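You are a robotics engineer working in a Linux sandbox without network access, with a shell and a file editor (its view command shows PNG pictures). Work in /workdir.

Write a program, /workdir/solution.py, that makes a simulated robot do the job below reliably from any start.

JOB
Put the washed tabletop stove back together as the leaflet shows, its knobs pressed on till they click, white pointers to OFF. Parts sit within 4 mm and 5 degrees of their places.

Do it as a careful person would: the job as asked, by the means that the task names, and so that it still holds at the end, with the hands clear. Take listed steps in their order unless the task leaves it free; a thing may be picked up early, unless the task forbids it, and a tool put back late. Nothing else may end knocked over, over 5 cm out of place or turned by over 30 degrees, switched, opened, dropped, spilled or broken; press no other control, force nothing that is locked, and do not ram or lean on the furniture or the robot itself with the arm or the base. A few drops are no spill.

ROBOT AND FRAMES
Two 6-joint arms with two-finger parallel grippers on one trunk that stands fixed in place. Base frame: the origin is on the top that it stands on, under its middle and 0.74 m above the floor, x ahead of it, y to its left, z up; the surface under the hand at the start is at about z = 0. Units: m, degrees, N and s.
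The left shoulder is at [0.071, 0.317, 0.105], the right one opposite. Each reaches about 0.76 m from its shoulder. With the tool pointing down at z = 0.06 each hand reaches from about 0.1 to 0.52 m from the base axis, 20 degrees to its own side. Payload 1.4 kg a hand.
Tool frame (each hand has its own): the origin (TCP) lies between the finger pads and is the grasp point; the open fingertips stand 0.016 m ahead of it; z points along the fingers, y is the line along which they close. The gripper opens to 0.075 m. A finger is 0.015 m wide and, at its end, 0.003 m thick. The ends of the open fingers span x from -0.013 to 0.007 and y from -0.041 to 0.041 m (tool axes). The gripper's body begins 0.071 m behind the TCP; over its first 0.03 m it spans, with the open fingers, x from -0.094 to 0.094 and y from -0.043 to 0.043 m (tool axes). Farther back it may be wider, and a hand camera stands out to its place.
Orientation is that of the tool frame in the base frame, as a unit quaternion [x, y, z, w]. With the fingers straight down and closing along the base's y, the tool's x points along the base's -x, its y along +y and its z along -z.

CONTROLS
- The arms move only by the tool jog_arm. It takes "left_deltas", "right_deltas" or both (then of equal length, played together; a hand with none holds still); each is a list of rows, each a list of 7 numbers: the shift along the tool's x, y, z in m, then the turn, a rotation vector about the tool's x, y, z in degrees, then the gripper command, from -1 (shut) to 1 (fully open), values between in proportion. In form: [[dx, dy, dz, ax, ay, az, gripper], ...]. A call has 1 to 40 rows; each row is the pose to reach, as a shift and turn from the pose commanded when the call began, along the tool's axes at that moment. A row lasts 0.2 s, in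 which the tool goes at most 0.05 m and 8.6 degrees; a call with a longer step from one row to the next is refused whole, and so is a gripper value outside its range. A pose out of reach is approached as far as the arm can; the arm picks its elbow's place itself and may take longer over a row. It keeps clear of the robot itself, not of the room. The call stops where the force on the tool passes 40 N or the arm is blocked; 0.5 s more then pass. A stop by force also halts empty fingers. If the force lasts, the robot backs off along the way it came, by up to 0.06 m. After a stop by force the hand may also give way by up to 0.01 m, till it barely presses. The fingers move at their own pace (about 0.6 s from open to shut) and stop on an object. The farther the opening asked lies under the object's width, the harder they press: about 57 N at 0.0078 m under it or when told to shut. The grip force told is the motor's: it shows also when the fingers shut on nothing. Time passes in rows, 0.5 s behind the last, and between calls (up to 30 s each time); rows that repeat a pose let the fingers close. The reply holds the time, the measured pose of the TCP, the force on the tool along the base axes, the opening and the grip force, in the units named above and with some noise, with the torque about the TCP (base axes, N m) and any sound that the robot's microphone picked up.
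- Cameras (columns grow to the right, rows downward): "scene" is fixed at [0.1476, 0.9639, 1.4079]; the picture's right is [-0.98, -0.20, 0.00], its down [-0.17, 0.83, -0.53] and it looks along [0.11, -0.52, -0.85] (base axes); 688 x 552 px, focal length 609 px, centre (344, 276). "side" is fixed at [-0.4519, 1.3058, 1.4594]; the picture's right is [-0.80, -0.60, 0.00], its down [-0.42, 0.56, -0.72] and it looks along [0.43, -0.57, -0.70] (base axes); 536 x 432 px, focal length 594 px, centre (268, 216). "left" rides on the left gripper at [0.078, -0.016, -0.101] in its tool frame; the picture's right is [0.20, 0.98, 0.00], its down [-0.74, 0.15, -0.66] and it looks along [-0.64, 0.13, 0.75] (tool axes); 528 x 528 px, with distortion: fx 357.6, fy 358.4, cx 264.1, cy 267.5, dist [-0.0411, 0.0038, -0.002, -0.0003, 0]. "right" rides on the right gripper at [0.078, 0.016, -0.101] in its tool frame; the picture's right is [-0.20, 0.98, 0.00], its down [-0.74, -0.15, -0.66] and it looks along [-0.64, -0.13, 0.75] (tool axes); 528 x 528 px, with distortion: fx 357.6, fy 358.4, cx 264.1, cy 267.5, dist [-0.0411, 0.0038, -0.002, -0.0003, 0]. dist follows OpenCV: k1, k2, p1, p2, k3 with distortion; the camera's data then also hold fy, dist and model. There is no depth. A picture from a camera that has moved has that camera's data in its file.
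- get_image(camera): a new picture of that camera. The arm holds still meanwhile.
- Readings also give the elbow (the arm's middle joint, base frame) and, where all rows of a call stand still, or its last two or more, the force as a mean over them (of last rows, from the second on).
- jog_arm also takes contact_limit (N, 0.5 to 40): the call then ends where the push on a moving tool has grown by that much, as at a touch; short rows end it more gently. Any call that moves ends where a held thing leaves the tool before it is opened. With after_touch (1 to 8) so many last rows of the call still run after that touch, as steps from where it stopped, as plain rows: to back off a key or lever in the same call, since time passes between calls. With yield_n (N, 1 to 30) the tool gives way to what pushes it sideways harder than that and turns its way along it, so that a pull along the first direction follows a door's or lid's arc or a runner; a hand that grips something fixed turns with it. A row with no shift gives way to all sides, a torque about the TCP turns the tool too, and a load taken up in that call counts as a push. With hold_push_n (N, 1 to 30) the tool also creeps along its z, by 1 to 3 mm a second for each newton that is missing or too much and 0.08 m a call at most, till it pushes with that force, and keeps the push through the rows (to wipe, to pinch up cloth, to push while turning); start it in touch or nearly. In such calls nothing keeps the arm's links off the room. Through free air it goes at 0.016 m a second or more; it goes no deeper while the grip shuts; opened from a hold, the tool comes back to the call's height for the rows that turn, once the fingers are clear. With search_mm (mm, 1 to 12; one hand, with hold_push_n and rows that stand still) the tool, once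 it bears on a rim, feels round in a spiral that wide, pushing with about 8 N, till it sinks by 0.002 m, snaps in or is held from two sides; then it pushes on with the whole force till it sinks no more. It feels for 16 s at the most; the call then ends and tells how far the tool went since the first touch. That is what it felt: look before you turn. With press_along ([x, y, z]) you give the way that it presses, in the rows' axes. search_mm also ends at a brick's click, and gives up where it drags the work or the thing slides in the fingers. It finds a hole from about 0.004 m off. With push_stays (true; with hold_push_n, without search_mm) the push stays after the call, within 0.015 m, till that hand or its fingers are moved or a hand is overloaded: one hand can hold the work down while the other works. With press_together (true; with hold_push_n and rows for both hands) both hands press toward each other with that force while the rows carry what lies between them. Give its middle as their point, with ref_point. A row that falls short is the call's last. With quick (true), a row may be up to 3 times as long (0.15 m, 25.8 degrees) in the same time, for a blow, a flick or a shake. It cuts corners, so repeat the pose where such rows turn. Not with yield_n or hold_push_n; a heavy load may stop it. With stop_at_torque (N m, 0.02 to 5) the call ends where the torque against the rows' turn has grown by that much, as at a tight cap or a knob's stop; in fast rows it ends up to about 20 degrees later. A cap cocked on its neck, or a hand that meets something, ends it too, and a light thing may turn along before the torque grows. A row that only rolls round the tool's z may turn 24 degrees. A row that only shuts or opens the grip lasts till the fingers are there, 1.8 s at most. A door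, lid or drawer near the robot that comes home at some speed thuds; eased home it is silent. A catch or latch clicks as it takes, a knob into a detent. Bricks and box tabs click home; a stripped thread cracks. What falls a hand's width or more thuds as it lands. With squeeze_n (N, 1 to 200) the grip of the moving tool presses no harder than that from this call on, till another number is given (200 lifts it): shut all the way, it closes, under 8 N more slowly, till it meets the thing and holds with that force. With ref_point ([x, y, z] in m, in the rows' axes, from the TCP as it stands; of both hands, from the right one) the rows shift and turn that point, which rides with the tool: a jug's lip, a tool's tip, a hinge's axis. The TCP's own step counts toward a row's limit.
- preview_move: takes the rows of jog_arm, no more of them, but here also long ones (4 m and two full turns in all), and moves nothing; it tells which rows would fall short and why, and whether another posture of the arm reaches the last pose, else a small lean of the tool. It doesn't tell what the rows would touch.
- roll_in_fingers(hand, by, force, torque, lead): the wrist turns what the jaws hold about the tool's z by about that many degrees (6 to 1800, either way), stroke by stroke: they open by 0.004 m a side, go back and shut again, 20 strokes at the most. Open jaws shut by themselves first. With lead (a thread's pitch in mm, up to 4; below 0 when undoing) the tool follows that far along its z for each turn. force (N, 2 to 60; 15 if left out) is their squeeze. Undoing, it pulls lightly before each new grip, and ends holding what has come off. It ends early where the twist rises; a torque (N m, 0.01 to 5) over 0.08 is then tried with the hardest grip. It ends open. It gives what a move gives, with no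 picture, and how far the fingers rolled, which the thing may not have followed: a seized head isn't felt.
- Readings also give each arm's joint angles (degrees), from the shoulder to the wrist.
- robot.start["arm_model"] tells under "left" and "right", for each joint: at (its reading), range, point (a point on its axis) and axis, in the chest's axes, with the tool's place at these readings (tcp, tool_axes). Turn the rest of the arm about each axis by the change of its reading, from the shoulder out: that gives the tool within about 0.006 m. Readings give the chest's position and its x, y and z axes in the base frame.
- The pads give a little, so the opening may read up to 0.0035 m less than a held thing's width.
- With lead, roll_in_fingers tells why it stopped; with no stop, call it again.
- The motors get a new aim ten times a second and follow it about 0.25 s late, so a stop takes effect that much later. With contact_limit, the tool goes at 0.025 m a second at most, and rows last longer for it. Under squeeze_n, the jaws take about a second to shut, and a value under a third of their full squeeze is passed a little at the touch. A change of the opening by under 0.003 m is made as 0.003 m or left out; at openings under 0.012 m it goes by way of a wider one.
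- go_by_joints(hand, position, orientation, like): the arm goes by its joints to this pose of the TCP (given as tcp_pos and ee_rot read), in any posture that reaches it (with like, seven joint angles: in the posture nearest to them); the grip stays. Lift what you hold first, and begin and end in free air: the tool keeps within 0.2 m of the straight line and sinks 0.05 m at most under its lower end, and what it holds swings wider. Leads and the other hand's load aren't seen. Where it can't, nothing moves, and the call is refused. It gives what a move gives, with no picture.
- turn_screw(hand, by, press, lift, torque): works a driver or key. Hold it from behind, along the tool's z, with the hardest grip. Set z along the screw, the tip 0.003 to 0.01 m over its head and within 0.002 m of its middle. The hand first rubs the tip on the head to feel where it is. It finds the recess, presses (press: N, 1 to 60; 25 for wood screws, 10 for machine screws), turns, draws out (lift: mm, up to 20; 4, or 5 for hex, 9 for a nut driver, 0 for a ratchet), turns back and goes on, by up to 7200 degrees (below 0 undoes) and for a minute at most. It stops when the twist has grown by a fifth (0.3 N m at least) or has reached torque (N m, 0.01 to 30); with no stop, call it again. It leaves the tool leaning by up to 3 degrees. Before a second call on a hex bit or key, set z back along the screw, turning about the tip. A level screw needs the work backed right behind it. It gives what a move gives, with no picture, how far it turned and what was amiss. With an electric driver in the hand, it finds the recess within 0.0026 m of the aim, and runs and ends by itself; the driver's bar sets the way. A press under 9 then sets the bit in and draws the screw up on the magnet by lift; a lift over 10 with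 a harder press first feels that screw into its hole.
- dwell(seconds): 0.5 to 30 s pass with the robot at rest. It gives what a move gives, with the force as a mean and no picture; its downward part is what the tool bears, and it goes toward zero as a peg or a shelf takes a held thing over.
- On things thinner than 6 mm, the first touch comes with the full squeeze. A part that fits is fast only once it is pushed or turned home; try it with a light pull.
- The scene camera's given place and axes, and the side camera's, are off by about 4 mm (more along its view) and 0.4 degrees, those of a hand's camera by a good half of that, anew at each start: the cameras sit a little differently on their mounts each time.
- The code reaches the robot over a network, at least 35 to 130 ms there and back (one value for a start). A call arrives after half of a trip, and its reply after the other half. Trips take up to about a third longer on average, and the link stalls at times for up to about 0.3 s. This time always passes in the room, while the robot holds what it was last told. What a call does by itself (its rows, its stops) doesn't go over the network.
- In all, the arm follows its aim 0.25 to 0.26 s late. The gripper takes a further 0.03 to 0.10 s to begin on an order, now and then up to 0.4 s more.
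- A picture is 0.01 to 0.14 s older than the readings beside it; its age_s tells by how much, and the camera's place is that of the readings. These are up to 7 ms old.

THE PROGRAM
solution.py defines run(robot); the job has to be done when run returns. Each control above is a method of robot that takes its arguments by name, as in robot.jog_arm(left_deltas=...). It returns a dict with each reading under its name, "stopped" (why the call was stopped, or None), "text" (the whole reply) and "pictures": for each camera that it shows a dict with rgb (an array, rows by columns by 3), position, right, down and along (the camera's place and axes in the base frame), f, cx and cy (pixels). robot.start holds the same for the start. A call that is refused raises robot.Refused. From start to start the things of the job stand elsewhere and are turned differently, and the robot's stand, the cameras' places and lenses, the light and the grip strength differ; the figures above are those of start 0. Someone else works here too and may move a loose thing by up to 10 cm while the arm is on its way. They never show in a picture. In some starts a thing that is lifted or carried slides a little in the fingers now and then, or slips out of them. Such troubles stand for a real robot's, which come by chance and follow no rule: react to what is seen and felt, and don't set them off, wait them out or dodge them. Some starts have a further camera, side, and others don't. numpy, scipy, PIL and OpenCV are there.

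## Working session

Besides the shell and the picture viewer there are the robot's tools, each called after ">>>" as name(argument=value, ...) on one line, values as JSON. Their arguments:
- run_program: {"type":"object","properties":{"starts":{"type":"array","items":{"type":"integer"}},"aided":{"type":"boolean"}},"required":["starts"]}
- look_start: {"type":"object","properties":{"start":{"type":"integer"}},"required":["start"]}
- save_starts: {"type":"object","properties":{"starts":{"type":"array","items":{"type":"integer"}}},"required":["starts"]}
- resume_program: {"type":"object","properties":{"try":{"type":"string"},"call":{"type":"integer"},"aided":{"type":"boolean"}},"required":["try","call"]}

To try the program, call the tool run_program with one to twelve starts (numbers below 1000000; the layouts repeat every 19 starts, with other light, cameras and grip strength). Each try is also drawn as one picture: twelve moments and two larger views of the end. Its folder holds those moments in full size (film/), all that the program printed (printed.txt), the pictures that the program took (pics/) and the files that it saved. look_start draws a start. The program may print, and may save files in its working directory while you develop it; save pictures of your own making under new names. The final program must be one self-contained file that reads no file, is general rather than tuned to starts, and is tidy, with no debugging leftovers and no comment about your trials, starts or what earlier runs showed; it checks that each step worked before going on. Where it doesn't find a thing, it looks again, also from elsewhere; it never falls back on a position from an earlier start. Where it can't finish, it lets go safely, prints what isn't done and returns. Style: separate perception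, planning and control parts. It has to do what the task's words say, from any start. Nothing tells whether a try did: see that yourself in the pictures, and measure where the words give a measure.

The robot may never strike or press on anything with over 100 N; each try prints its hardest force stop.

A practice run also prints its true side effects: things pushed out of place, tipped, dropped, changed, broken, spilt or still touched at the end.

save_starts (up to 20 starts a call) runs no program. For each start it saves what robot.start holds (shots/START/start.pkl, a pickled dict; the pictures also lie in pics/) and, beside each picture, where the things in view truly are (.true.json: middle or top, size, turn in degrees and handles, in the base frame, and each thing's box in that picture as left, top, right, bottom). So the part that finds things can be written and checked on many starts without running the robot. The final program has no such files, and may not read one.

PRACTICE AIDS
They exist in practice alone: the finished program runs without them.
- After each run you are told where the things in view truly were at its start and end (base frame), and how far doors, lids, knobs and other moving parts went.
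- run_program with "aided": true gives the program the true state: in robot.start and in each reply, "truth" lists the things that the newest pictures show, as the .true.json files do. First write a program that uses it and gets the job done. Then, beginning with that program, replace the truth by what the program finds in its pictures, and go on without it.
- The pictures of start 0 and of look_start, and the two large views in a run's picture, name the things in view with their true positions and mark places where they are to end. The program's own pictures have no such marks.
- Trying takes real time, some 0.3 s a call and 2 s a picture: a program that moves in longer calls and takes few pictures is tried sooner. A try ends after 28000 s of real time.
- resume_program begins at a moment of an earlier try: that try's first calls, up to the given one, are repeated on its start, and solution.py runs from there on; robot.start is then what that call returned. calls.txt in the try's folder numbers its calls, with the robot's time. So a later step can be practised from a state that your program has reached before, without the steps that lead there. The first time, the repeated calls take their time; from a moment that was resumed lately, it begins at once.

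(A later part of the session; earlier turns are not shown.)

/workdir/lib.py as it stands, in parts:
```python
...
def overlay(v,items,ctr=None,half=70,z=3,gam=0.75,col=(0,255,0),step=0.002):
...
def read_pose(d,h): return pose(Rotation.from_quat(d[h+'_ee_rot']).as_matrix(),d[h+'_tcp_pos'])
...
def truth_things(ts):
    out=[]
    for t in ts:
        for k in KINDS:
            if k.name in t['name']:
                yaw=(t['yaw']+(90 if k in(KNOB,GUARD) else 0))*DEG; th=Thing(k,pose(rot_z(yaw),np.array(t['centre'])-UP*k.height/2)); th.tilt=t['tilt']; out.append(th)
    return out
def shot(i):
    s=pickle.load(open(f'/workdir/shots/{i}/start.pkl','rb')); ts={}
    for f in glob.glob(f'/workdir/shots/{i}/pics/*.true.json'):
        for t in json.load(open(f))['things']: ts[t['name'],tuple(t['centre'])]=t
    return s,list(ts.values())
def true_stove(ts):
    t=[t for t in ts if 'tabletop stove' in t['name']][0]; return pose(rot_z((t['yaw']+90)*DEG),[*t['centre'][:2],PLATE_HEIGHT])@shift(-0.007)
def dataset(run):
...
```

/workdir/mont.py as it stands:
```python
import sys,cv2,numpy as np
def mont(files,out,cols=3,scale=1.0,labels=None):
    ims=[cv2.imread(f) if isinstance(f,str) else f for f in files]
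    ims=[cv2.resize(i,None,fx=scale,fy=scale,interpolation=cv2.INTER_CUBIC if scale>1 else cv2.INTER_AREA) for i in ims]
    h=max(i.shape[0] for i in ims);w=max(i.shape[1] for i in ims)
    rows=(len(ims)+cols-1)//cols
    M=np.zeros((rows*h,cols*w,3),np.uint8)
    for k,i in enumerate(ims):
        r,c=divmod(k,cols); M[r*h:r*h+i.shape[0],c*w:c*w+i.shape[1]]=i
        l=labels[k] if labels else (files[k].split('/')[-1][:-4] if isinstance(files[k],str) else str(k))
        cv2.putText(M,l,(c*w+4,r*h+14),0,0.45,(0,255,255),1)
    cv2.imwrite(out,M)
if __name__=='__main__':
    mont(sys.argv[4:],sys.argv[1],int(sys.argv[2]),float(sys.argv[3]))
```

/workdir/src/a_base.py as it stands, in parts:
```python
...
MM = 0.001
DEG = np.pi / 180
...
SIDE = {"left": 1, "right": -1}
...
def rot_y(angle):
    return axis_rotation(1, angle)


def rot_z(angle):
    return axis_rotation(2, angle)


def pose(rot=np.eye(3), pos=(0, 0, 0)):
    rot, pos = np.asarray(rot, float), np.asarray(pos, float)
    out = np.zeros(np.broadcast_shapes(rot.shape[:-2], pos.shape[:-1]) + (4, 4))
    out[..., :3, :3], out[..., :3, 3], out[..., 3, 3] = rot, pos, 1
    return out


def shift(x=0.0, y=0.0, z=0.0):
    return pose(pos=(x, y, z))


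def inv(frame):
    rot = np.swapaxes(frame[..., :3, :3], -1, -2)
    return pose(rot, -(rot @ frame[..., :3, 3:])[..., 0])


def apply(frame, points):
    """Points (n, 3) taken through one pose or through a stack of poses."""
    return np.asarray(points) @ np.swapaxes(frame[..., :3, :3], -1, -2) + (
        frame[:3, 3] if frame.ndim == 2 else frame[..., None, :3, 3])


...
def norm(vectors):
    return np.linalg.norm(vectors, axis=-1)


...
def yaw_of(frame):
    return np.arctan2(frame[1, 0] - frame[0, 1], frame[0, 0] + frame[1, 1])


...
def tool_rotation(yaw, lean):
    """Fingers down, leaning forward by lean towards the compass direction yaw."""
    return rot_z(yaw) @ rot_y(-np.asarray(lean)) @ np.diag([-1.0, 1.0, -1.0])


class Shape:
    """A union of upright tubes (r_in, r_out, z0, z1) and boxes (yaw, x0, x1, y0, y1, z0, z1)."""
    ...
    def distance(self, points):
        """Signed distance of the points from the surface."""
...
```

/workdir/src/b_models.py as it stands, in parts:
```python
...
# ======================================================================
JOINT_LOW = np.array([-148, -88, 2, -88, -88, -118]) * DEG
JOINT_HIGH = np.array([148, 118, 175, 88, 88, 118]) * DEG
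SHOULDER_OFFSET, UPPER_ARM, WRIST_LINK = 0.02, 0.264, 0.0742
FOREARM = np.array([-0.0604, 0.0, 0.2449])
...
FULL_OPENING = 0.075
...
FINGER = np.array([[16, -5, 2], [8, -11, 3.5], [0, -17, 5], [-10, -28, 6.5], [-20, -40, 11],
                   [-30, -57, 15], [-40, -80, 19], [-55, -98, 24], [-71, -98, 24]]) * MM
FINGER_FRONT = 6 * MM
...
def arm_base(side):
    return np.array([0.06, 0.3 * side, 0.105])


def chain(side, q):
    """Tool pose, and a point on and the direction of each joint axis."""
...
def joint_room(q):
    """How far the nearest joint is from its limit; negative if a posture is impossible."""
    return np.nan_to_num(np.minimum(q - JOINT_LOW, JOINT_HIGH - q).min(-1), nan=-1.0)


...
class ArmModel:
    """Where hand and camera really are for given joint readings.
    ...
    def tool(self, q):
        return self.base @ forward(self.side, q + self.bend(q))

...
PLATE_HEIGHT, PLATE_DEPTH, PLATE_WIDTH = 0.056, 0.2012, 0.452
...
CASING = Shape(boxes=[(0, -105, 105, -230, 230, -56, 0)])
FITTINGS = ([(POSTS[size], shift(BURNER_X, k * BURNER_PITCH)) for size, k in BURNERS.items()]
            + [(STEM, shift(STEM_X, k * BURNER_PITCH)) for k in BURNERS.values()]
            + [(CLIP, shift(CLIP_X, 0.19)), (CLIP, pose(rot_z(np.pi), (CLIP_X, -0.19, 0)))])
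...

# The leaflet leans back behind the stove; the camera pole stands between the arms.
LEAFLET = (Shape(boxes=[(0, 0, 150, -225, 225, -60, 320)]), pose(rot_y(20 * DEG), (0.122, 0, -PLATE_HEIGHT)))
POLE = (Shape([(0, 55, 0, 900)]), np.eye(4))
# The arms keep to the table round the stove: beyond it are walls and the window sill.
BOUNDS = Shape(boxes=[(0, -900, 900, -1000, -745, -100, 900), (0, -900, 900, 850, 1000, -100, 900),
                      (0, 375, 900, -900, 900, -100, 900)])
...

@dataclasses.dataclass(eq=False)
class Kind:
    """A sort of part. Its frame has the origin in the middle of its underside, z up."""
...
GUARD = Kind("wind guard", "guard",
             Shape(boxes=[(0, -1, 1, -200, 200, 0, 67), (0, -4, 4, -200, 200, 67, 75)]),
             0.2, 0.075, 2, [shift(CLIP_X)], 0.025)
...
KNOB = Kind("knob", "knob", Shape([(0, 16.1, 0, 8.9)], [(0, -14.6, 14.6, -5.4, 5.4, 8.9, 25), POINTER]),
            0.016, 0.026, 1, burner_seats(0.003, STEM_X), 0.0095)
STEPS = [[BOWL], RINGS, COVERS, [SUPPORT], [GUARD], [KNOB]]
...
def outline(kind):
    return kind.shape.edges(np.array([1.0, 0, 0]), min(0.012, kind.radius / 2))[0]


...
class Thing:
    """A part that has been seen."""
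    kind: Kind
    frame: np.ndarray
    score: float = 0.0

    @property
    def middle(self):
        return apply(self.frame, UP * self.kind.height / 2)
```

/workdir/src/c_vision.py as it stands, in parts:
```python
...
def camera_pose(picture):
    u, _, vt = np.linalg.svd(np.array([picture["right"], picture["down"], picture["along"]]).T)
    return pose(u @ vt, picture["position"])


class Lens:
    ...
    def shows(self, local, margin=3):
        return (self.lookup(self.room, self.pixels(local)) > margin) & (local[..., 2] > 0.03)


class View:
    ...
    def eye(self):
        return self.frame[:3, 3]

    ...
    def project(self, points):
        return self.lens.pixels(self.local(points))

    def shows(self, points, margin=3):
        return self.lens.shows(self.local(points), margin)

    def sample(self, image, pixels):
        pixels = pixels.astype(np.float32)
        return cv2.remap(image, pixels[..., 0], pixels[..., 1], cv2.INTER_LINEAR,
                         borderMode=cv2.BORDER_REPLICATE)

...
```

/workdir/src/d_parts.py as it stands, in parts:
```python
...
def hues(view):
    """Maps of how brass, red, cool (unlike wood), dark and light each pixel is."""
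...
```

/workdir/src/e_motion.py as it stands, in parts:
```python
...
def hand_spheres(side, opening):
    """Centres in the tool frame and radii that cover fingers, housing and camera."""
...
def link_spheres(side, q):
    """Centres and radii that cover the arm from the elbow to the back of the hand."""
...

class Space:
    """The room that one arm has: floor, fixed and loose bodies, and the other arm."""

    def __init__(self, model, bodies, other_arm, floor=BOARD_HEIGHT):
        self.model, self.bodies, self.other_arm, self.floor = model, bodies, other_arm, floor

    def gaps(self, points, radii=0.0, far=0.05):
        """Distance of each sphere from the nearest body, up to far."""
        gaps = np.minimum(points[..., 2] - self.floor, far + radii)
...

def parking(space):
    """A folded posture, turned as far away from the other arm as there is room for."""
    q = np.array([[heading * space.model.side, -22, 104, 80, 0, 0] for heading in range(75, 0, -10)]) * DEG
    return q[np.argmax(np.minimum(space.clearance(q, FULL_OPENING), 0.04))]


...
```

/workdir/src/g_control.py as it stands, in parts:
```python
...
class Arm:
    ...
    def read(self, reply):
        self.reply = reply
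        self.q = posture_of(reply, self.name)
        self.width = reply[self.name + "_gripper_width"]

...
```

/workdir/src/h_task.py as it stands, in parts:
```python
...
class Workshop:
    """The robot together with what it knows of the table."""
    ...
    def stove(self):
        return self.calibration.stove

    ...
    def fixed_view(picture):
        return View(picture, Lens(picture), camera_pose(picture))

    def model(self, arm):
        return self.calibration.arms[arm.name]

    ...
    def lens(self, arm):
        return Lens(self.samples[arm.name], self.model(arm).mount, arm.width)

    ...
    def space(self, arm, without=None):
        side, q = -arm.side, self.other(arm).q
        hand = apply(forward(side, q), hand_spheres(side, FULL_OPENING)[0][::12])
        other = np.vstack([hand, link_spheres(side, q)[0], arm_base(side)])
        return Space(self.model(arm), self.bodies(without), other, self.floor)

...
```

```bash
cd /workdir && export OMP_NUM_THREADS=1 && python3 - <<'E'
p='/workdir/src/b_models.py'; s=open(p).read()
s=s.replace("JOINT_LOW = np.array([-148, -88, 2, -88, -88, -118])","JOINT_LOW = np.array([-148, -88, 18, -88, -88, -118])")
s=s.replace('''    """How far the nearest joint is from its limit; negative if a posture is impossible."""
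    return np.nan_to_num(np.minimum(q - JOINT_LOW, JOINT_HIGH - q).min(-1), nan=-1.0)
''','''    """How far a posture is from a joint limit or from having its wrist over the base; negative beyond."""
    upper, fore, wrist = np.moveaxis(np.cumsum(q[..., 1:4], -1), -1, 0)
    out = (SHOULDER_OFFSET + UPPER_ARM * np.sin(upper) + FOREARM[0] * np.cos(fore)
           + FOREARM[2] * np.sin(fore) + WRIST_LINK * np.sin(wrist))
    room = np.minimum(q - JOINT_LOW, JOINT_HIGH - q).min(-1)
    return np.nan_to_num(np.minimum(room, (out - 0.06) / 0.3), nan=-1.0)
''')
s=s.replace('''POLE = (Shape([(0, 55, 0, 900)]), np.eye(4))
''','''TRUNK = [(Shape([(0, 55, 0, 900)]), np.eye(4))] + [
    (Shape([(0, 45, -105, 45)], [(0, -40, 40, -100, 100, -105, -85)]), shift(*arm_base(side))) for side in (1, -1)]
''')
s=s.replace('''    score: float = 0.0

''','''    score: float = 0.0
    range: float = 0.0      # from how far it was seen
    seat: int = None        # which of its kind's seats it has been put on

''')
open(p,'w').write(s)

p='/workdir/src/e_motion.py'; s=open(p).read()
a=s.index('class Space'); b=s.index('def parking')
s=s[:a]+'''def segment_distance(points, a, b):
    along, offset = (b - a)[:, None], points - a[:, None]
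    share = np.clip((offset * along).sum(-1) / (along * along).sum(-1), 0, 1)
    return norm(offset - share[..., None] * along)


class Space:
    """The room that one arm has: floor, fixed and loose bodies, the other arm and its own links."""

    def __init__(self, model, bodies, other_arm, floor):
        self.model, self.bodies, self.other_arm, self.floor = model, bodies, other_arm, floor

    def gaps(self, points, radii, far=0.04):
        """Distance of each sphere from the nearest body, up to far."""
        gaps = np.full(points.shape[:-1], far) + radii
        low, high = points.min((0, 1)) - 0.09, points.max((0, 1)) + 0.09
        for shape, frame in self.bodies:
            if norm(frame[:3, 3] - np.clip(frame[:3, 3], low, high)) < shape.reach:
                near = ((points - frame[:3, 3]) ** 2).sum(-1) < (shape.reach + far + radii) ** 2
                gaps[near] = np.minimum(gaps[near], shape.distance(apply(inv(frame), points[near])))
        return gaps - radii

    def distances(self, q, opening, load=None):
        """For each posture, how near arm, hand and load (points in the tool frame) come to
        any body, and the height of their lowest point."""
        q = np.atleast_2d(q)
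        points, radii = hand_spheres(self.model.side, round(opening, 3))
        if load is not None:
            points, radii = np.vstack([points, load]), np.r_[radii, np.zeros(len(load))]
        points = apply(self.model.tool(q), points)
        joints = chain(self.model.side, q)[1]
        own = (segment_distance(points, joints[:, 1], joints[:, 2]) - radii).min(1) - 0.04
        if load is not None:
            own = np.minimum(own, segment_distance(points[:, -len(load):], joints[:, 2], joints[:, 3]).min(1) - 0.04)
        links, link_radii = link_spheres(self.model.side, q)
        coarse = np.concatenate([points[:, ::12], links], 1)
        apart = norm(coarse[:, :, None] - self.other_arm).min((1, 2)) - 0.1
        points, radii = np.concatenate([points, links], 1), np.r_[radii, link_radii]
        return np.minimum.reduce([self.gaps(points, radii).min(1), apart, own]), (points[..., 2] - radii).min(1)

    def clearance(self, q, opening, load=None):
        gap, lowest = self.distances(q, opening, load)
        return np.minimum(gap, lowest - self.floor)

    def route(self, start, goal, opening, load=None):
        """Postures from start to goal that keep clear of everything, and how much they fall short of it."""
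        ramp = 0.25 * np.linspace(0, 1, 33)
        ends = self.distances([start, goal], opening, load)
        wanted = [np.minimum(most, np.minimum(first + ramp, last + ramp[::-1]))
                  for most, (first, last) in zip((0.025, self.floor + 0.025), ends)]
        best = np.inf, None
        for path in detours(self.model.side, start, goal):
            if joint_room(path).min() < min(0, joint_room(path[[0, -1]]).min()) - DEG:
                continue
            gap, lowest = self.distances(path, opening, load)
            short = max((wanted[0] - gap).max(), 0.3 * (wanted[1] - lowest).max()) + 10 * max(-gap[1:-1].min(), 0)
            if short < best[0] - 0.001:
                best = short, path
            if short < 0.003:
                break
        return best[1], best[0]


def detours(side, start, goal):
    """Paths between two postures: straight in the joints, then arched, then bent at random."""
    even = np.linspace(0, 1, 33)[:, None]
    share = even - 0.7 * np.sin(2 * np.pi * even) / (2 * np.pi)
    plateau = np.sin(np.pi / 2 * np.clip(np.minimum(share, 1 - share) / 0.3, 0, 1))

    def bent(arch, dwell, bulge=0.0):
        across = np.clip((share - dwell) / (1 - 2 * dwell), 0, 1)
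        path = start + (goal - start) * across + bulge * np.sin(np.pi * across)
        rise = arch * DEG * plateau[:, 0]
        path[:, 1] -= rise
        path[:, 3] += np.clip(JOINT_HIGH[3] - 2 * DEG - path[:, 3], -90, rise)
        return path

    for arch, dwell in ((0, 0), (6, 0), (6, 0.2), (12, 0), (12, 0.2), (20, 0), (20, 0.25), (32, 0.25), (45, 0.3)):
        yield bent(arch, dwell)
    dice = np.random.default_rng(0)
    for _ in range(150):
        turret, fold, swivel, roll = dice.normal(0, [15, 20, 10, 25]) * DEG
        yield bent(dice.uniform(4, 30), dice.uniform(0.1, 0.3), np.array([turret, -fold, fold, 0, swivel, roll]))


'''+s[b:]
open(p,'w').write(s)
E
cat > src/f_grasps.py <<'E'


def pinch(place, heading, lean, tip, band):
    """The tool's pose with its lowest point at the height tip, and its pads round place within a band of heights."""
    rot = tool_rotation(heading * DEG, lean * DEG)
    pad = np.array([[x, 0, z] for z in np.linspace(0.016, -0.02, 37) for x in np.arange(
        FINGER_FRONT, np.interp(-z, -FINGER[:, 0], FINGER[:, 1]), -MM)]) @ rot.T
    lift = tip * MM - pad[:, 2].min()
    touching = pad[(band[0] * MM <= pad[:, 2] + lift) & (pad[:, 2] + lift <= band[1] * MM)]
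    return pose(rot, np.r_[np.array(place) * MM - touching[:, :2].mean(0), lift])


@functools.lru_cache(None)
def grips(kind):
    """The ways to hold a part: tool poses in its frame, widths between the pads, and costs."""
    across, prong = 2 * kind.radius / MM, 51 * np.sqrt(0.5)
    holds = {  # place, heading, height of the fingertips, band of heights that is gripped, width, cost
        "bowl": [((0, y), 0, 5.5, (5.5, 14), 2, 0) for y in (-51, 51)],
        "ring": [((0, 0), 0, tip, (tip, 17), across, cost) for tip, cost in ((4.5, 0), (8, 0.7))],
        "cover": [((0, 0), 0, 4.5, (6, 13.1), across, 0)],
        "support": [((prong, prong), heading, 28, (34, 44.5), 5.2, 0) for heading in (45, 225)],
        "guard": [((0, y), 90, 58, (67, 75), 8, abs(y) / 30) for y in (-60, -30, 0, 30)],
        "knob": [((0, 0), heading, 12, (12, 25), 10.8, 0) for heading in (0, 180)]
                + [((0, 0), heading, 3, (3, 8.9), across, 2) for heading in range(0, 360, 20)],
    }[kind.family]
    rows = [(pinch(place, heading, lean, tip, band), width * MM, cost)
            for place, heading, tip, band, width, cost in holds for lean in (-24, -12, 0, 8, 16, 24, 30, 35, 40, 45)]
    return tuple(np.array(column) for column in zip(*rows))


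def alike(kind, frame):
    """All poses in which a part is as good as in the given one."""
    return frame @ pose(rot_z(np.linspace(0, 2 * np.pi, kind.turns or 36, False)))


def open_for(width):
    return min(width + 0.022, FULL_OPENING)


def hover_height(kind):
    return max(kind.lead, 0.014) + 0.026


def tool_costs(space, tools, opening, hover, floor):
    """How awkward each tool pose is to come down to from a height; inf if it can't be done."""
    q = space.model.joints(shift(z=hover) @ tools), space.model.joints(tools)
    room = np.minimum(joint_room(q[0]), joint_room(q[1]))
    usable = room > 3 * DEG
    costs = np.full(len(tools), np.inf)
    if usable.any():
        high, low = q[0][usable], q[1][usable]
        gap, lowest = space.distances(np.vstack([low, (low + high) / 2, high]), opening)
        gap, lowest = gap.reshape(3, -1).min(0), lowest[:len(low)]
        lean = np.arccos(np.clip(-tools[usable, 2, 2], -1, 1))
        cost = ((lean / (28 * DEG)) ** 2 + np.clip(1.5 - room[usable] / (7 * DEG), 0, None) ** 2
                + np.clip(1.5 - low[:, 2] / (30 * DEG), 0, None) * 2 + np.clip(2 - gap / 0.006, 0, None) ** 2
                + (low[:, 4] / (45 * DEG)) ** 2 + (low[:, 5] / (150 * DEG)) ** 2)
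        costs[usable] = np.where((gap > 0.002) & (lowest > floor + 0.001), cost, np.inf)
    return costs


def grip_costs(space, kind, frame):
    """For each of a part's grips, the cost of using it at a pose, and the tool's pose for it."""
    holds, widths, _ = grips(kind)
    tools = alike(kind, frame)[:, None] @ holds
    floor = max(apply(frame, outline(kind))[:, 2].min(), frame[2, 3] - 0.002)
    costs = np.empty(tools.shape[:2])
    for width in np.unique(widths):
        some = tools[:, widths == width]
        costs[:, widths == width] = tool_costs(space, some.reshape(-1, 4, 4), open_for(width),
                                               hover_height(kind), floor).reshape(some.shape[:2])
    return costs.min(0), tools[costs.argmin(0), np.arange(len(holds))]


@dataclasses.dataclass
class Transfer:
    """One arm takes a part with a grip and sets it down: on a seat, or where it can be gripped anew."""
    cost: float
    arm: str
    tool: np.ndarray
    width: float
    target: np.ndarray
    final: bool


def plan_transfer(spaces, thing, seat, stops, arms=tuple(SIDE)):
    """The first leg of the easiest way to bring a part to a seat, with one stop if that helps."""
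    kind = thing.kind
    _, widths, own = grips(kind)
    picks = {name: grip_costs(spaces[name], kind, thing.frame) for name in arms}
    finals = {name: 1.5 * grip_costs(space, kind, seat)[0] for name, space in spaces.items()}

    def leg(name, places, target, extra, final):
        costs = picks[name][0] + own + places
        k = costs.argmin()
        return Transfer(costs[k] + extra, name, picks[name][1][k], widths[k], target, final)

    best = min((leg(name, finals[name], seat, 0, True) for name in arms), key=lambda plan: plan.cost)
    least = min((costs + own).min() for costs, _ in picks.values()) + min(costs.min() for costs in finals.values())
    for stop in stops if best.cost > least + REGRIP_COST else ():
        there = {name: grip_costs(space, kind, stop)[0] for name, space in spaces.items()}
        onward = REGRIP_COST + min((there[name] + own + finals[name]).min() for name in spaces)
        best = min([best] + [leg(name, 0.6 * there[name], stop, onward, False) for name in arms],
                   key=lambda plan: plan.cost)
    return best if np.isfinite(best.cost) else None
E
sed -i '1,2d' src/f_grasps.py; sed -i '1i\\n\nREGRIP_COST = 1.5\n\n' src/f_grasps.py
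cat > plan.py <<'E'
from lib import *
s0,_=shot(0); mounts={h:inv(read_pose(s0,h))@camera_pose(s0['pictures'][h]) for h in SIDE}
def spaces(S,things,without):
    B=[(sh,S@pl) for sh,pl in [(CASING,np.eye(4)),LEAFLET]+FITTINGS]+TRUNK+[(BOUNDS,shift(*S[:3,3]))]+[(t.kind.shape,t.frame) for t in things if t is not without]
    return {h:Space(ArmModel(SIDE[h],mounts[h]),B,np.array([[0,-SIDE[h],5.]]),0.05) for h in SIDE}
for i in range(int(sys.argv[1]),19,2):
    s,ts=shot(i); S=true_stove(ts); th=truth_things(ts); out=[]; t0=time.time()
    for step in STEPS:
        todo=sorted([(k,j) for k in step for j in range(len(k.seats))],key=lambda kj:kj[0].seats[kj[1]][1,3]*(-1 if kj[0].family in('bowl','cover') else 1))
        for k,j in todo:
            seat=S@k.seats[j]; txt=''
            for _ in range(3):
                c=[t for t in th if t.kind is k and t.seat is None]
                if not c: txt='?'; break
                P=[]
                for t in c:
                    if k.family in('bowl','support'): stops=[S@x for n,x in enumerate(k.seats) if n!=j]
                    elif k is GUARD: stops=[]
                    else: stops=[S@pose(rot_z(a*DEG),(-0.066,y,0)) for y in(-.073,.073) for a in(range(0,360,45) if k is KNOB else[0])]
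                    stops=[x for x in stops if not any(o.kind.family==k.family and norm((o.frame-x)[:3,3])<0.03 for o in th)]
                    p=plan_transfer(spaces(S,th,t),t,seat,stops)
                    if p: P.append((p.cost,p,t))
                if not P: txt+='FAIL'+str([t.frame[:2,3].round(2).tolist() for t in c]); t=c[0]; t.frame=seat; t.seat=j; break
                _,p,t=min(P,key=lambda x:x[0]); t.frame=p.target; txt+='%s%.0f%s/%.0f'%(p.arm[0],np.arccos(-p.tool[2,2])/DEG,'s' if k is KNOB and p.width>0.02 else '',p.cost)+('' if p.final else '>')
                if p.final: t.seat=j; break
            out.append(txt)
        out.append('|')
    print(i,'%.2f'%S[1,3],' '.join(out),'%.0fs'%(time.time()-t0))
E
python3 plan.py 0 > o1.txt & python3 plan.py 1; wait; cat o1.txt
```

```text
1 0.00 r16/3 r0/2 r12/3 | FAIL[[0.55, 0.26]] l16/1 l0/0 | r24/2 r8/0 r0/0 | l16/1 l8/0 l16/1 | r30/4 | l0/2>r0/0 l0s/4 ? | 27s
3 -0.20 r0/2 r40/7 r45/8 | l12/5>r0/1 l35/4 FAIL[[0.56, 0.06]] | r24/3 r8/0 r0/0 | r16/1 l8/2>r0/0 l8/0 | r30/6 | r8/0 l16/3>r0/0 ? | 21s
5 -0.10 r8/2 r0/2 r24/4 | l0/4>r0/1 FAIL[[0.55, 0.15]] l8/0 | r16/1 r16/1 r0/0 | l0/2>r8/0 l16/1 l0/0 | r24/4 | l0/2>r0/0 l0/2>r0/0 ? | 27s
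7 0.10 r0/5>l8/3 r16/3 r0/2 | l16/1 l16/1 l8/0 | r0/5>l0/2 r24/2 r8/0 | l8/0 l0/0 l24/2 | r35/6 | l8/1 l0/1 ? | 18s
9 0.05 r24/4 r0/2 r0/2 | l16/1 l0/1 l45/10 | r30/4 r8/1 r0/0 | l8/0 l0/0 l8/0 | r24/2 | l8/1 l0/0 ? | 16s
11 0.10 r0/5>l8/3 r16/3 r0/2 | l16/2 l16/1 l0/0 | r0/4>l0/2 r24/2 r8/0 | l8/0 l0/0 l16/1 | r35/6 | l8/1 l0/0 ? | 18s
13 0.14 r0/5>l0/3 r24/4 r0/2 | l24/6 l30/3 l8/0 | r8/5>l0/2 r30/3 r8/0 | l8/0 l0/0 l16/1 | l24/6 | l0/0 l0/1 ? | 20s
15 0.06 r30/5 r8/2 r0/2 | l16/1 l8/0 FAIL[[0.56, 0.32]] | r35/4 r16/1 r8/0 | l8/1 l0/0 l24/2 | r30/4 | l0/1 l0/0 ? | 14s
17 0.05 r24/4 r0/2 r0/2 | l16/1 l24/6 l8/0 | r30/3 r8/0 r0/0 | l8/0 l0/0 l16/1 | r24/3 | l8/2 l0/0 ? | 21s
0 0.10 r0/5>l8/3 r16/3 r0/2 | l35/5 l16/2 l8/0 | r0/4>l0/2 r24/2 r8/0 | l8/0 l0/0 l24/3 | r35/6 | l0/1 l0/2>l0/0 ? | 25s
2 0.00 r16/3 r0/2 r0/2 | FAIL[[0.56, 0.28]] l8/0 l0/0 | r24/2 r8/0 r0/0 | l8/2>r8/0 l8/0 l24/2 | r30/4 | l0/2>r8/0 l24s/8>r0/0 ? | 29s
4 0.06 r30/5 r8/2 r0/2 | FAIL[[0.5, 0.31]] l16/1 l0/0 | r35/4 r16/1 r8/0 | l16/1 l0/0 l16/1 | r30/5 | l12/1 l0/0 ? | 18s
6 0.09 r8/5>l0/3 r8/2 r0/2 | l8/0 l16/1 l0/0 | r0/4>l0/2 r16/1 r0/0 | l8/0 l0/0 l0/0 | r30/3 | l0/1 l0/1 ? | 19s
8 0.10 r0/5>l8/3 r16/3 r0/2 | l24/2 FAIL[[0.55, 0.37]] ? | r0/4>l0/2 r24/2 r8/0 | l8/0 l0/0 l30/4 | r35/6 | l8/1 l0/0 l0/0 | 18s
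10 0.10 r0/5>l8/3 r16/3 r0/2 | l8/2 l24/2 l0/1 | r0/4>l0/2 r16/1 r8/0 | l8/0 l0/0 l24/2 | r30/6 | l8/1 l0/0 ? | 18s
12 0.04 r24/4 r0/2 r0/2 | l24/5 l0/0 l0/0 | r30/4 r8/0 r0/0 | l8/0 l0/0 l16/1 | r24/2 | l8/2 l0/1 ? | 22s
14 -0.00 r16/3 r0/2 r0/2 | l24/2 FAIL[[0.51, 0.26]] l0/0 | r24/2 r8/0 r0/0 | l16/1 l0/0 l8/1 | r24/2 | l8/2>r0/0 FAIL[[0.13, 0.35]] ? | 19s
16 0.05 r30/5 r8/2 r0/2 | l40/8 l16/1 l0/0 | r35/4 r16/1 r8/0 | l16/1 l8/0 l0/0 | r30/5 | l12/1 l0/0 ? | 14s
18 -0.00 r12/3 r0/2 r0/2 | l24/2 l16/1 l0/0 | r24/3 r8/0 r0/0 | l16/2 l8/0 l0/0 | r30/4 | l0/2>r8/0 l0/1 ? | 25s
```

```bash
cd /workdir && export OMP_NUM_THREADS=1 && cat > t.py <<'E'
from lib import *
ims=[]
for run in ['009_start39','009_start43','009_start53']:
    cal,V,th=dataset(run); S=cal['stove']
    P=apply(S,[[x,0.225,z] for x in(0.122,0.2,0.28) for z in(-0.056,0.02)])
    V=sorted(V,key=lambda v:-(v.shows(P)/norm(P-v.eye)).sum())[:2]
    ims+=[overlay(v,[(LEAFLET[0],S@LEAFLET[1])],z=1,gam=0.6,step=0.004)[:400] for v in V]
for i in (14,2,3):
    s,ts=shot(i); v=Workshop.fixed_view(s['pictures']['scene']); S=true_stove(ts)
    ims.append(overlay(v,[(LEAFLET[0],S@LEAFLET[1])]+TRUNK,ctr=[0.25,0.3,0],half=120,z=2.2,gam=0.6,step=0.008)[60:460])
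mont(ims,'v/a.png',3,1.0)
E
python3 t.py
```

```text
(no output)
```

View /workdir/v/a.png

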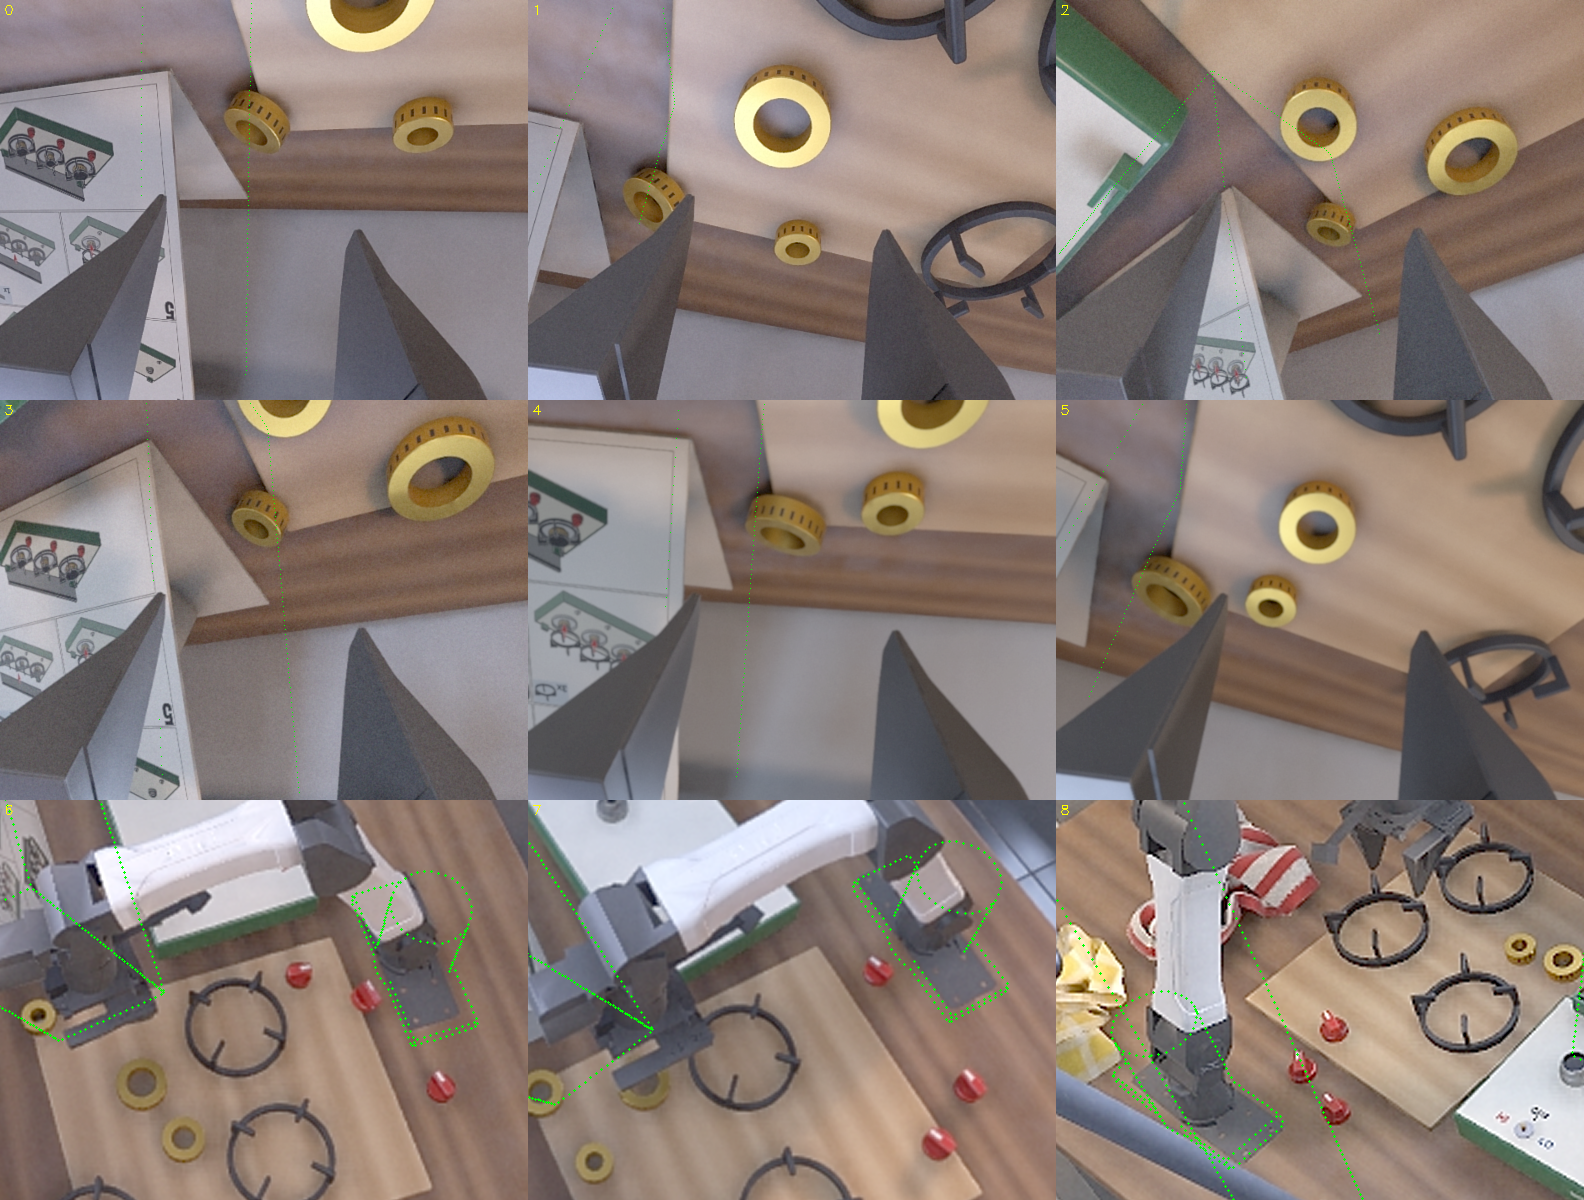

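```bash
cd /workdir && export OMP_NUM_THREADS=1 && cat > t.py <<'E'
from lib import *
def ray(v,px):
    f=cv2.undistortPoints(np.array([[px]],float),np.array([[v.lens.focal[0],0,v.lens.centre[0]],[0,v.lens.focal[1],v.lens.centre[1]],[0,0,1]]),v.lens.bend)[0,0]; return v.frame[:3,:3]@np.r_[f,1]
for run,k,pts in [('009_start39',0,[(170,71),(248,197),(0,92),(193,399)]),('009_start43',1,[(150,41),(268,203),(0,115),(200,399)]),('009_start53',0,[(162,37),(204,190),(0,22),(152,399)])]:
    cal,V,th=dataset(run); S=cal['stove']
    P=apply(S,[[x,0.225,z] for x in(0.122,0.2,0.28) for z in(-0.056,0.02)])
    v=sorted(V,key=lambda v:-(v.shows(P)/norm(P-v.eye)).sum())[k]
    W=[v.eye+ray(v,p)*(0.001-v.eye[2])/ray(v,p)[2] for p in pts[:3]]
    print(run,S[:2,3],round(yaw_of(S)/DEG,1),apply(inv(S),np.array(W))[:,:2].ravel()*1e3, 'world',(W[0]-S[:3,3])[:2]*1e3)
ims=[]
Lf=(Shape(boxes=[(0,0,2,-183,183,0,290)]),pose(rot_y(20*DEG),(0.157,0,-PLATE_HEIGHT)))
for i in (0,2,3,4,5,8,13,14):
    s,ts=shot(i); v=Workshop.fixed_view(s['pictures']['scene']); S=true_stove(ts)
    ims.append(overlay(v,[(Lf[0],S@Lf[1])],ctr=apply(S,np.array([0.2,0,0.07])),half=140,z=1.42,gam=0.6,step=0.006))
mont(ims,'v/a.png',4,1.0)
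E
python3 t.py
```

```text
009_start39 [0.31 0.  ] 2.4 [211.99 188.72 399.82 186.93 206.86  32.  ] world [204.01 197.31]
009_start43 [ 0.32 -0.1 ] 3.4 [162.42 191.09 351.87 180.32 154.98  25.79] world [150.74 200.43]
009_start53 [0.31 0.06] -0.8 [191.95 201.38 385.98 180.56 180.6   98.14] world [194.89 198.53]
```

View /workdir/v/a.png

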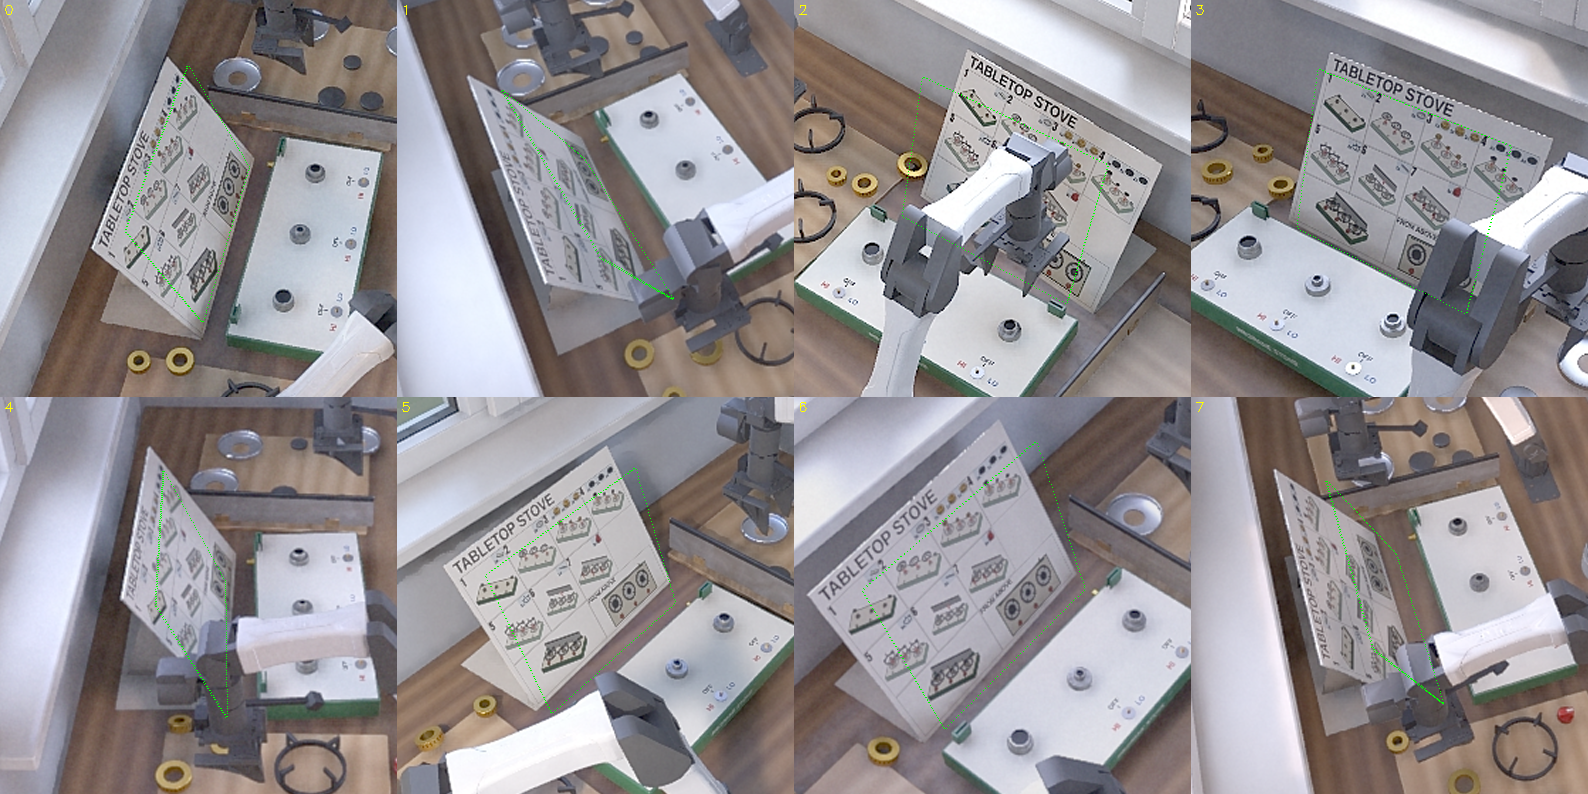

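```bash
cd /workdir && export OMP_NUM_THREADS=1 && python3 - <<'E'
p='/workdir/src/b_models.py'; s=open(p).read()
a=s.index('# The leaflet leans'); b=s.index('# The arms keep')
s=s[:a]+'''# The leaflet leans back somewhere behind the stove; the camera pole stands between the arms' feet.
LEAFLET = (Shape(boxes=[(0, 0, 200, -206, 206, -20, 350)]), pose(rot_y(20 * DEG), (0.135, 0, -PLATE_HEIGHT)))
TRUNK = [(Shape([(0, 55, 0, 900)]), np.eye(4))] + [
    (Shape([(0, 40, -105, 0)], [(0, -37, 37, -100, 100, -105, -88)]), shift(*arm_base(side))) for side in (1, -1)]
'''+s[b:]
s=s.replace('''@dataclasses.dataclass(eq=False)
class Kind:''','''def fixtures(stove):
    """Shapes and poses of all that stays where it is."""
    middle = shift(*stove[:3, 3])
    return ([(CASING, stove), (LEAFLET[0], middle @ LEAFLET[1]), (BOUNDS, middle)] + TRUNK
            + [(shape, stove @ place) for shape, place in FITTINGS])


@dataclasses.dataclass(eq=False)
class Kind:''')
open(p,'w').write(s)
p='/workdir/plan.py'; s=open(p).read()
s=s.replace("B=[(sh,S@pl) for sh,pl in [(CASING,np.eye(4)),LEAFLET]+FITTINGS]+TRUNK+[(BOUNDS,shift(*S[:3,3]))]+","B=fixtures(S)+")
open(p,'w').write(s)
E
cat > t.py <<'E'
from lib import *
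ims=[]; out={}
for i in range(19):
    s,ts=shot(i); K=[t.frame[:2,3] for t in truth_things(ts) if t.kind is KNOB]; n=len(K)
    for cam in ('scene','side'):
        if cam not in s['pictures']: continue
        v=Workshop.fixed_view(s['pictures'][cam]); x,y=np.meshgrid(np.arange(0.05,0.35,.002),np.arange(-0.1,0.75,.002),indexing='ij'); P=np.stack([x,y,0*x+0.017],-1)
        r=v.sample(hues(v)['red'],v.project(P)); m,lab,st,c=cv2.connectedComponentsWithStats((r>0.5).astype('u1'))
        for a,(cy,cx) in zip(st[1:],c[1:]):
            p=np.array([0.05+cx*.002,-0.1+cy*.002])
            if 100<a[4]<420 and max(a[2:4])<27 and all(norm(p-k)>0.03 for k in K) and len(K)<3: K.append(p)
    out[i]=K[n:]; print(i,[(k.round(2).tolist(),int(norm(k-[.06,.3])*1e3)) for k in K])
pickle.dump(out,open('extra_knobs.pkl','wb'))
E
python3 t.py; sed -i "s/th=truth_things(ts);/th=truth_things(ts)+[Thing(KNOB,pose(rot_z(i*1.3),[*k,0])) for k in pickle.load(open('extra_knobs.pkl','rb'))[i]];/" plan.py; python3 plan.py 0 > o1.txt & python3 plan.py 1 >o2.txt; wait; cat o1.txt o2.txt | cut -d'|' -f2,5,6 | paste <(cat o1.txt o2.txt | cut -d' ' -f1) -
```

```text
0 [([0.22, 0.46], 226), ([0.15, 0.47], 188), ([0.15, 0.41], 138)]
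1 [([0.16, 0.4], 139), ([0.18, 0.47], 204), ([0.19, 0.56], 290)]
2 [([0.14, 0.32], 87), ([0.2, 0.52], 261), ([0.13, 0.48], 189)]
3 [([0.22, 0.25], 168), ([0.14, 0.17], 157), ([0.16, 0.23], 124)]
4 [([0.14, 0.49], 203), ([0.24, 0.52], 284), ([0.17, 0.73], 447)]
5 [([0.26, 0.35], 207), ([0.16, 0.23], 126), ([0.15, 0.36], 109)]
6 [([0.12, 0.42], 132), ([0.08, 0.47], 174), ([0.17, 0.49], 218)]
7 [([0.23, 0.49], 250), ([0.15, 0.49], 212), ([0.16, 0.62], 335)]
8 [([0.18, 0.58], 303), ([0.14, 0.52], 228), ([0.16, 0.4], 145)]
9 [([0.11, 0.52], 225), ([0.12, 0.44], 154), ([0.11, 0.71], 413)]
10 [([0.17, 0.51], 235), ([0.14, 0.45], 171), ([0.24, 0.6], 349)]
11 [([0.21, 0.63], 363), ([0.2, 0.51], 256), ([0.18, 0.41], 166)]
12 [([0.16, 0.5], 224), ([0.16, 0.42], 155), ([0.08, 0.53], 232)]
13 [([0.14, 0.47], 193), ([0.16, 0.58], 300), ([0.16, 0.54], 255)]
14 [([0.13, 0.35], 85), ([0.09, 0.48], 178), ([0.13, 0.69], 393)]
15 [([0.15, 0.47], 196), ([0.23, 0.6], 349), ([0.18, 0.36], 128)]
16 [([0.2, 0.54], 280), ([0.15, 0.42], 147), ([0.17, 0.69], 410)]
17 [([0.16, 0.6], 317), ([0.1, 0.49], 191), ([0.17, 0.39], 140)]
18 [([0.18, 0.54], 263), ([0.18, 0.44], 180), ([0.17, 0.73], 446)]
0	 l8/1 l16/1 l8/0 | r35/6 | l8/1 l0/0 l0/2>l0/0 
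2	 l35/5 l8/0 l0/0 | r30/4 | l0/2>r8/0 l0/0 l24s/8>l0/1 
4	 l24/6 l16/1 l0/0 | r30/5 | l12/1 l0/0 l8/2>l0/0 
6	 l8/0 l16/1 l0/0 | r30/3 | l0/1 l0/0 l0/1 
8	 l24/2 l24/3 ? | r35/6 | l8/1 l0/0 l0/0 
10	 l16/1 l24/2 l0/1 | r30/6 | l8/1 l0/0 l0/0 
12	 l0/4>r0/1 l0/0 l0/0 | r24/2 | l8/2 l0/1 l0/0 
14	 l24/2 l24/4 l0/0 | r24/2 | l8/2>r0/0 l0/1 FAIL[[0.13, 0.35]] 
16	 l24/5 l16/1 l0/0 | r30/5 | l12/1 l0/0 l0/0 
18	 l24/2 l16/1 l0/0 | r30/4 | l0/2>r8/0 l0/1 l16/3>l0/0 
1	 l45/8 l16/1 l0/0 | r30/4 | l0/2>r0/0 l0/0 l0s/4 
3	 l16/4>r0/1 l35/4 l40/7 | r30/6 | r8/0 l16/3>r0/0 l8/1 
5	 l0/4>r0/1 FAIL[[0.55, 0.15]] l8/0 | r24/4 | l0/2>r0/0 l0/2>r0/0 l0s/6>l0/1 
7	 l16/1 l16/1 l8/0 | r35/6 | l8/1 l0/0 l0/1 
9	 l16/1 l0/1 l24/3 | r24/2 | l0/1 l0/0 l0/0 
11	 l16/1 l16/1 l0/0 | r35/6 | l8/1 l0/0 l0/0 
13	 l8/3 l30/3 l8/0 | l24/6 | l0/0 l0/1 l0/2>l0/0 
15	 l16/1 l8/0 l24/6 | r30/4 | l0/1 l0/0 l0s/4 
17	 l16/1 l16/1 l8/0 | r24/3 | l8/2 l0/0 l12/3 
```

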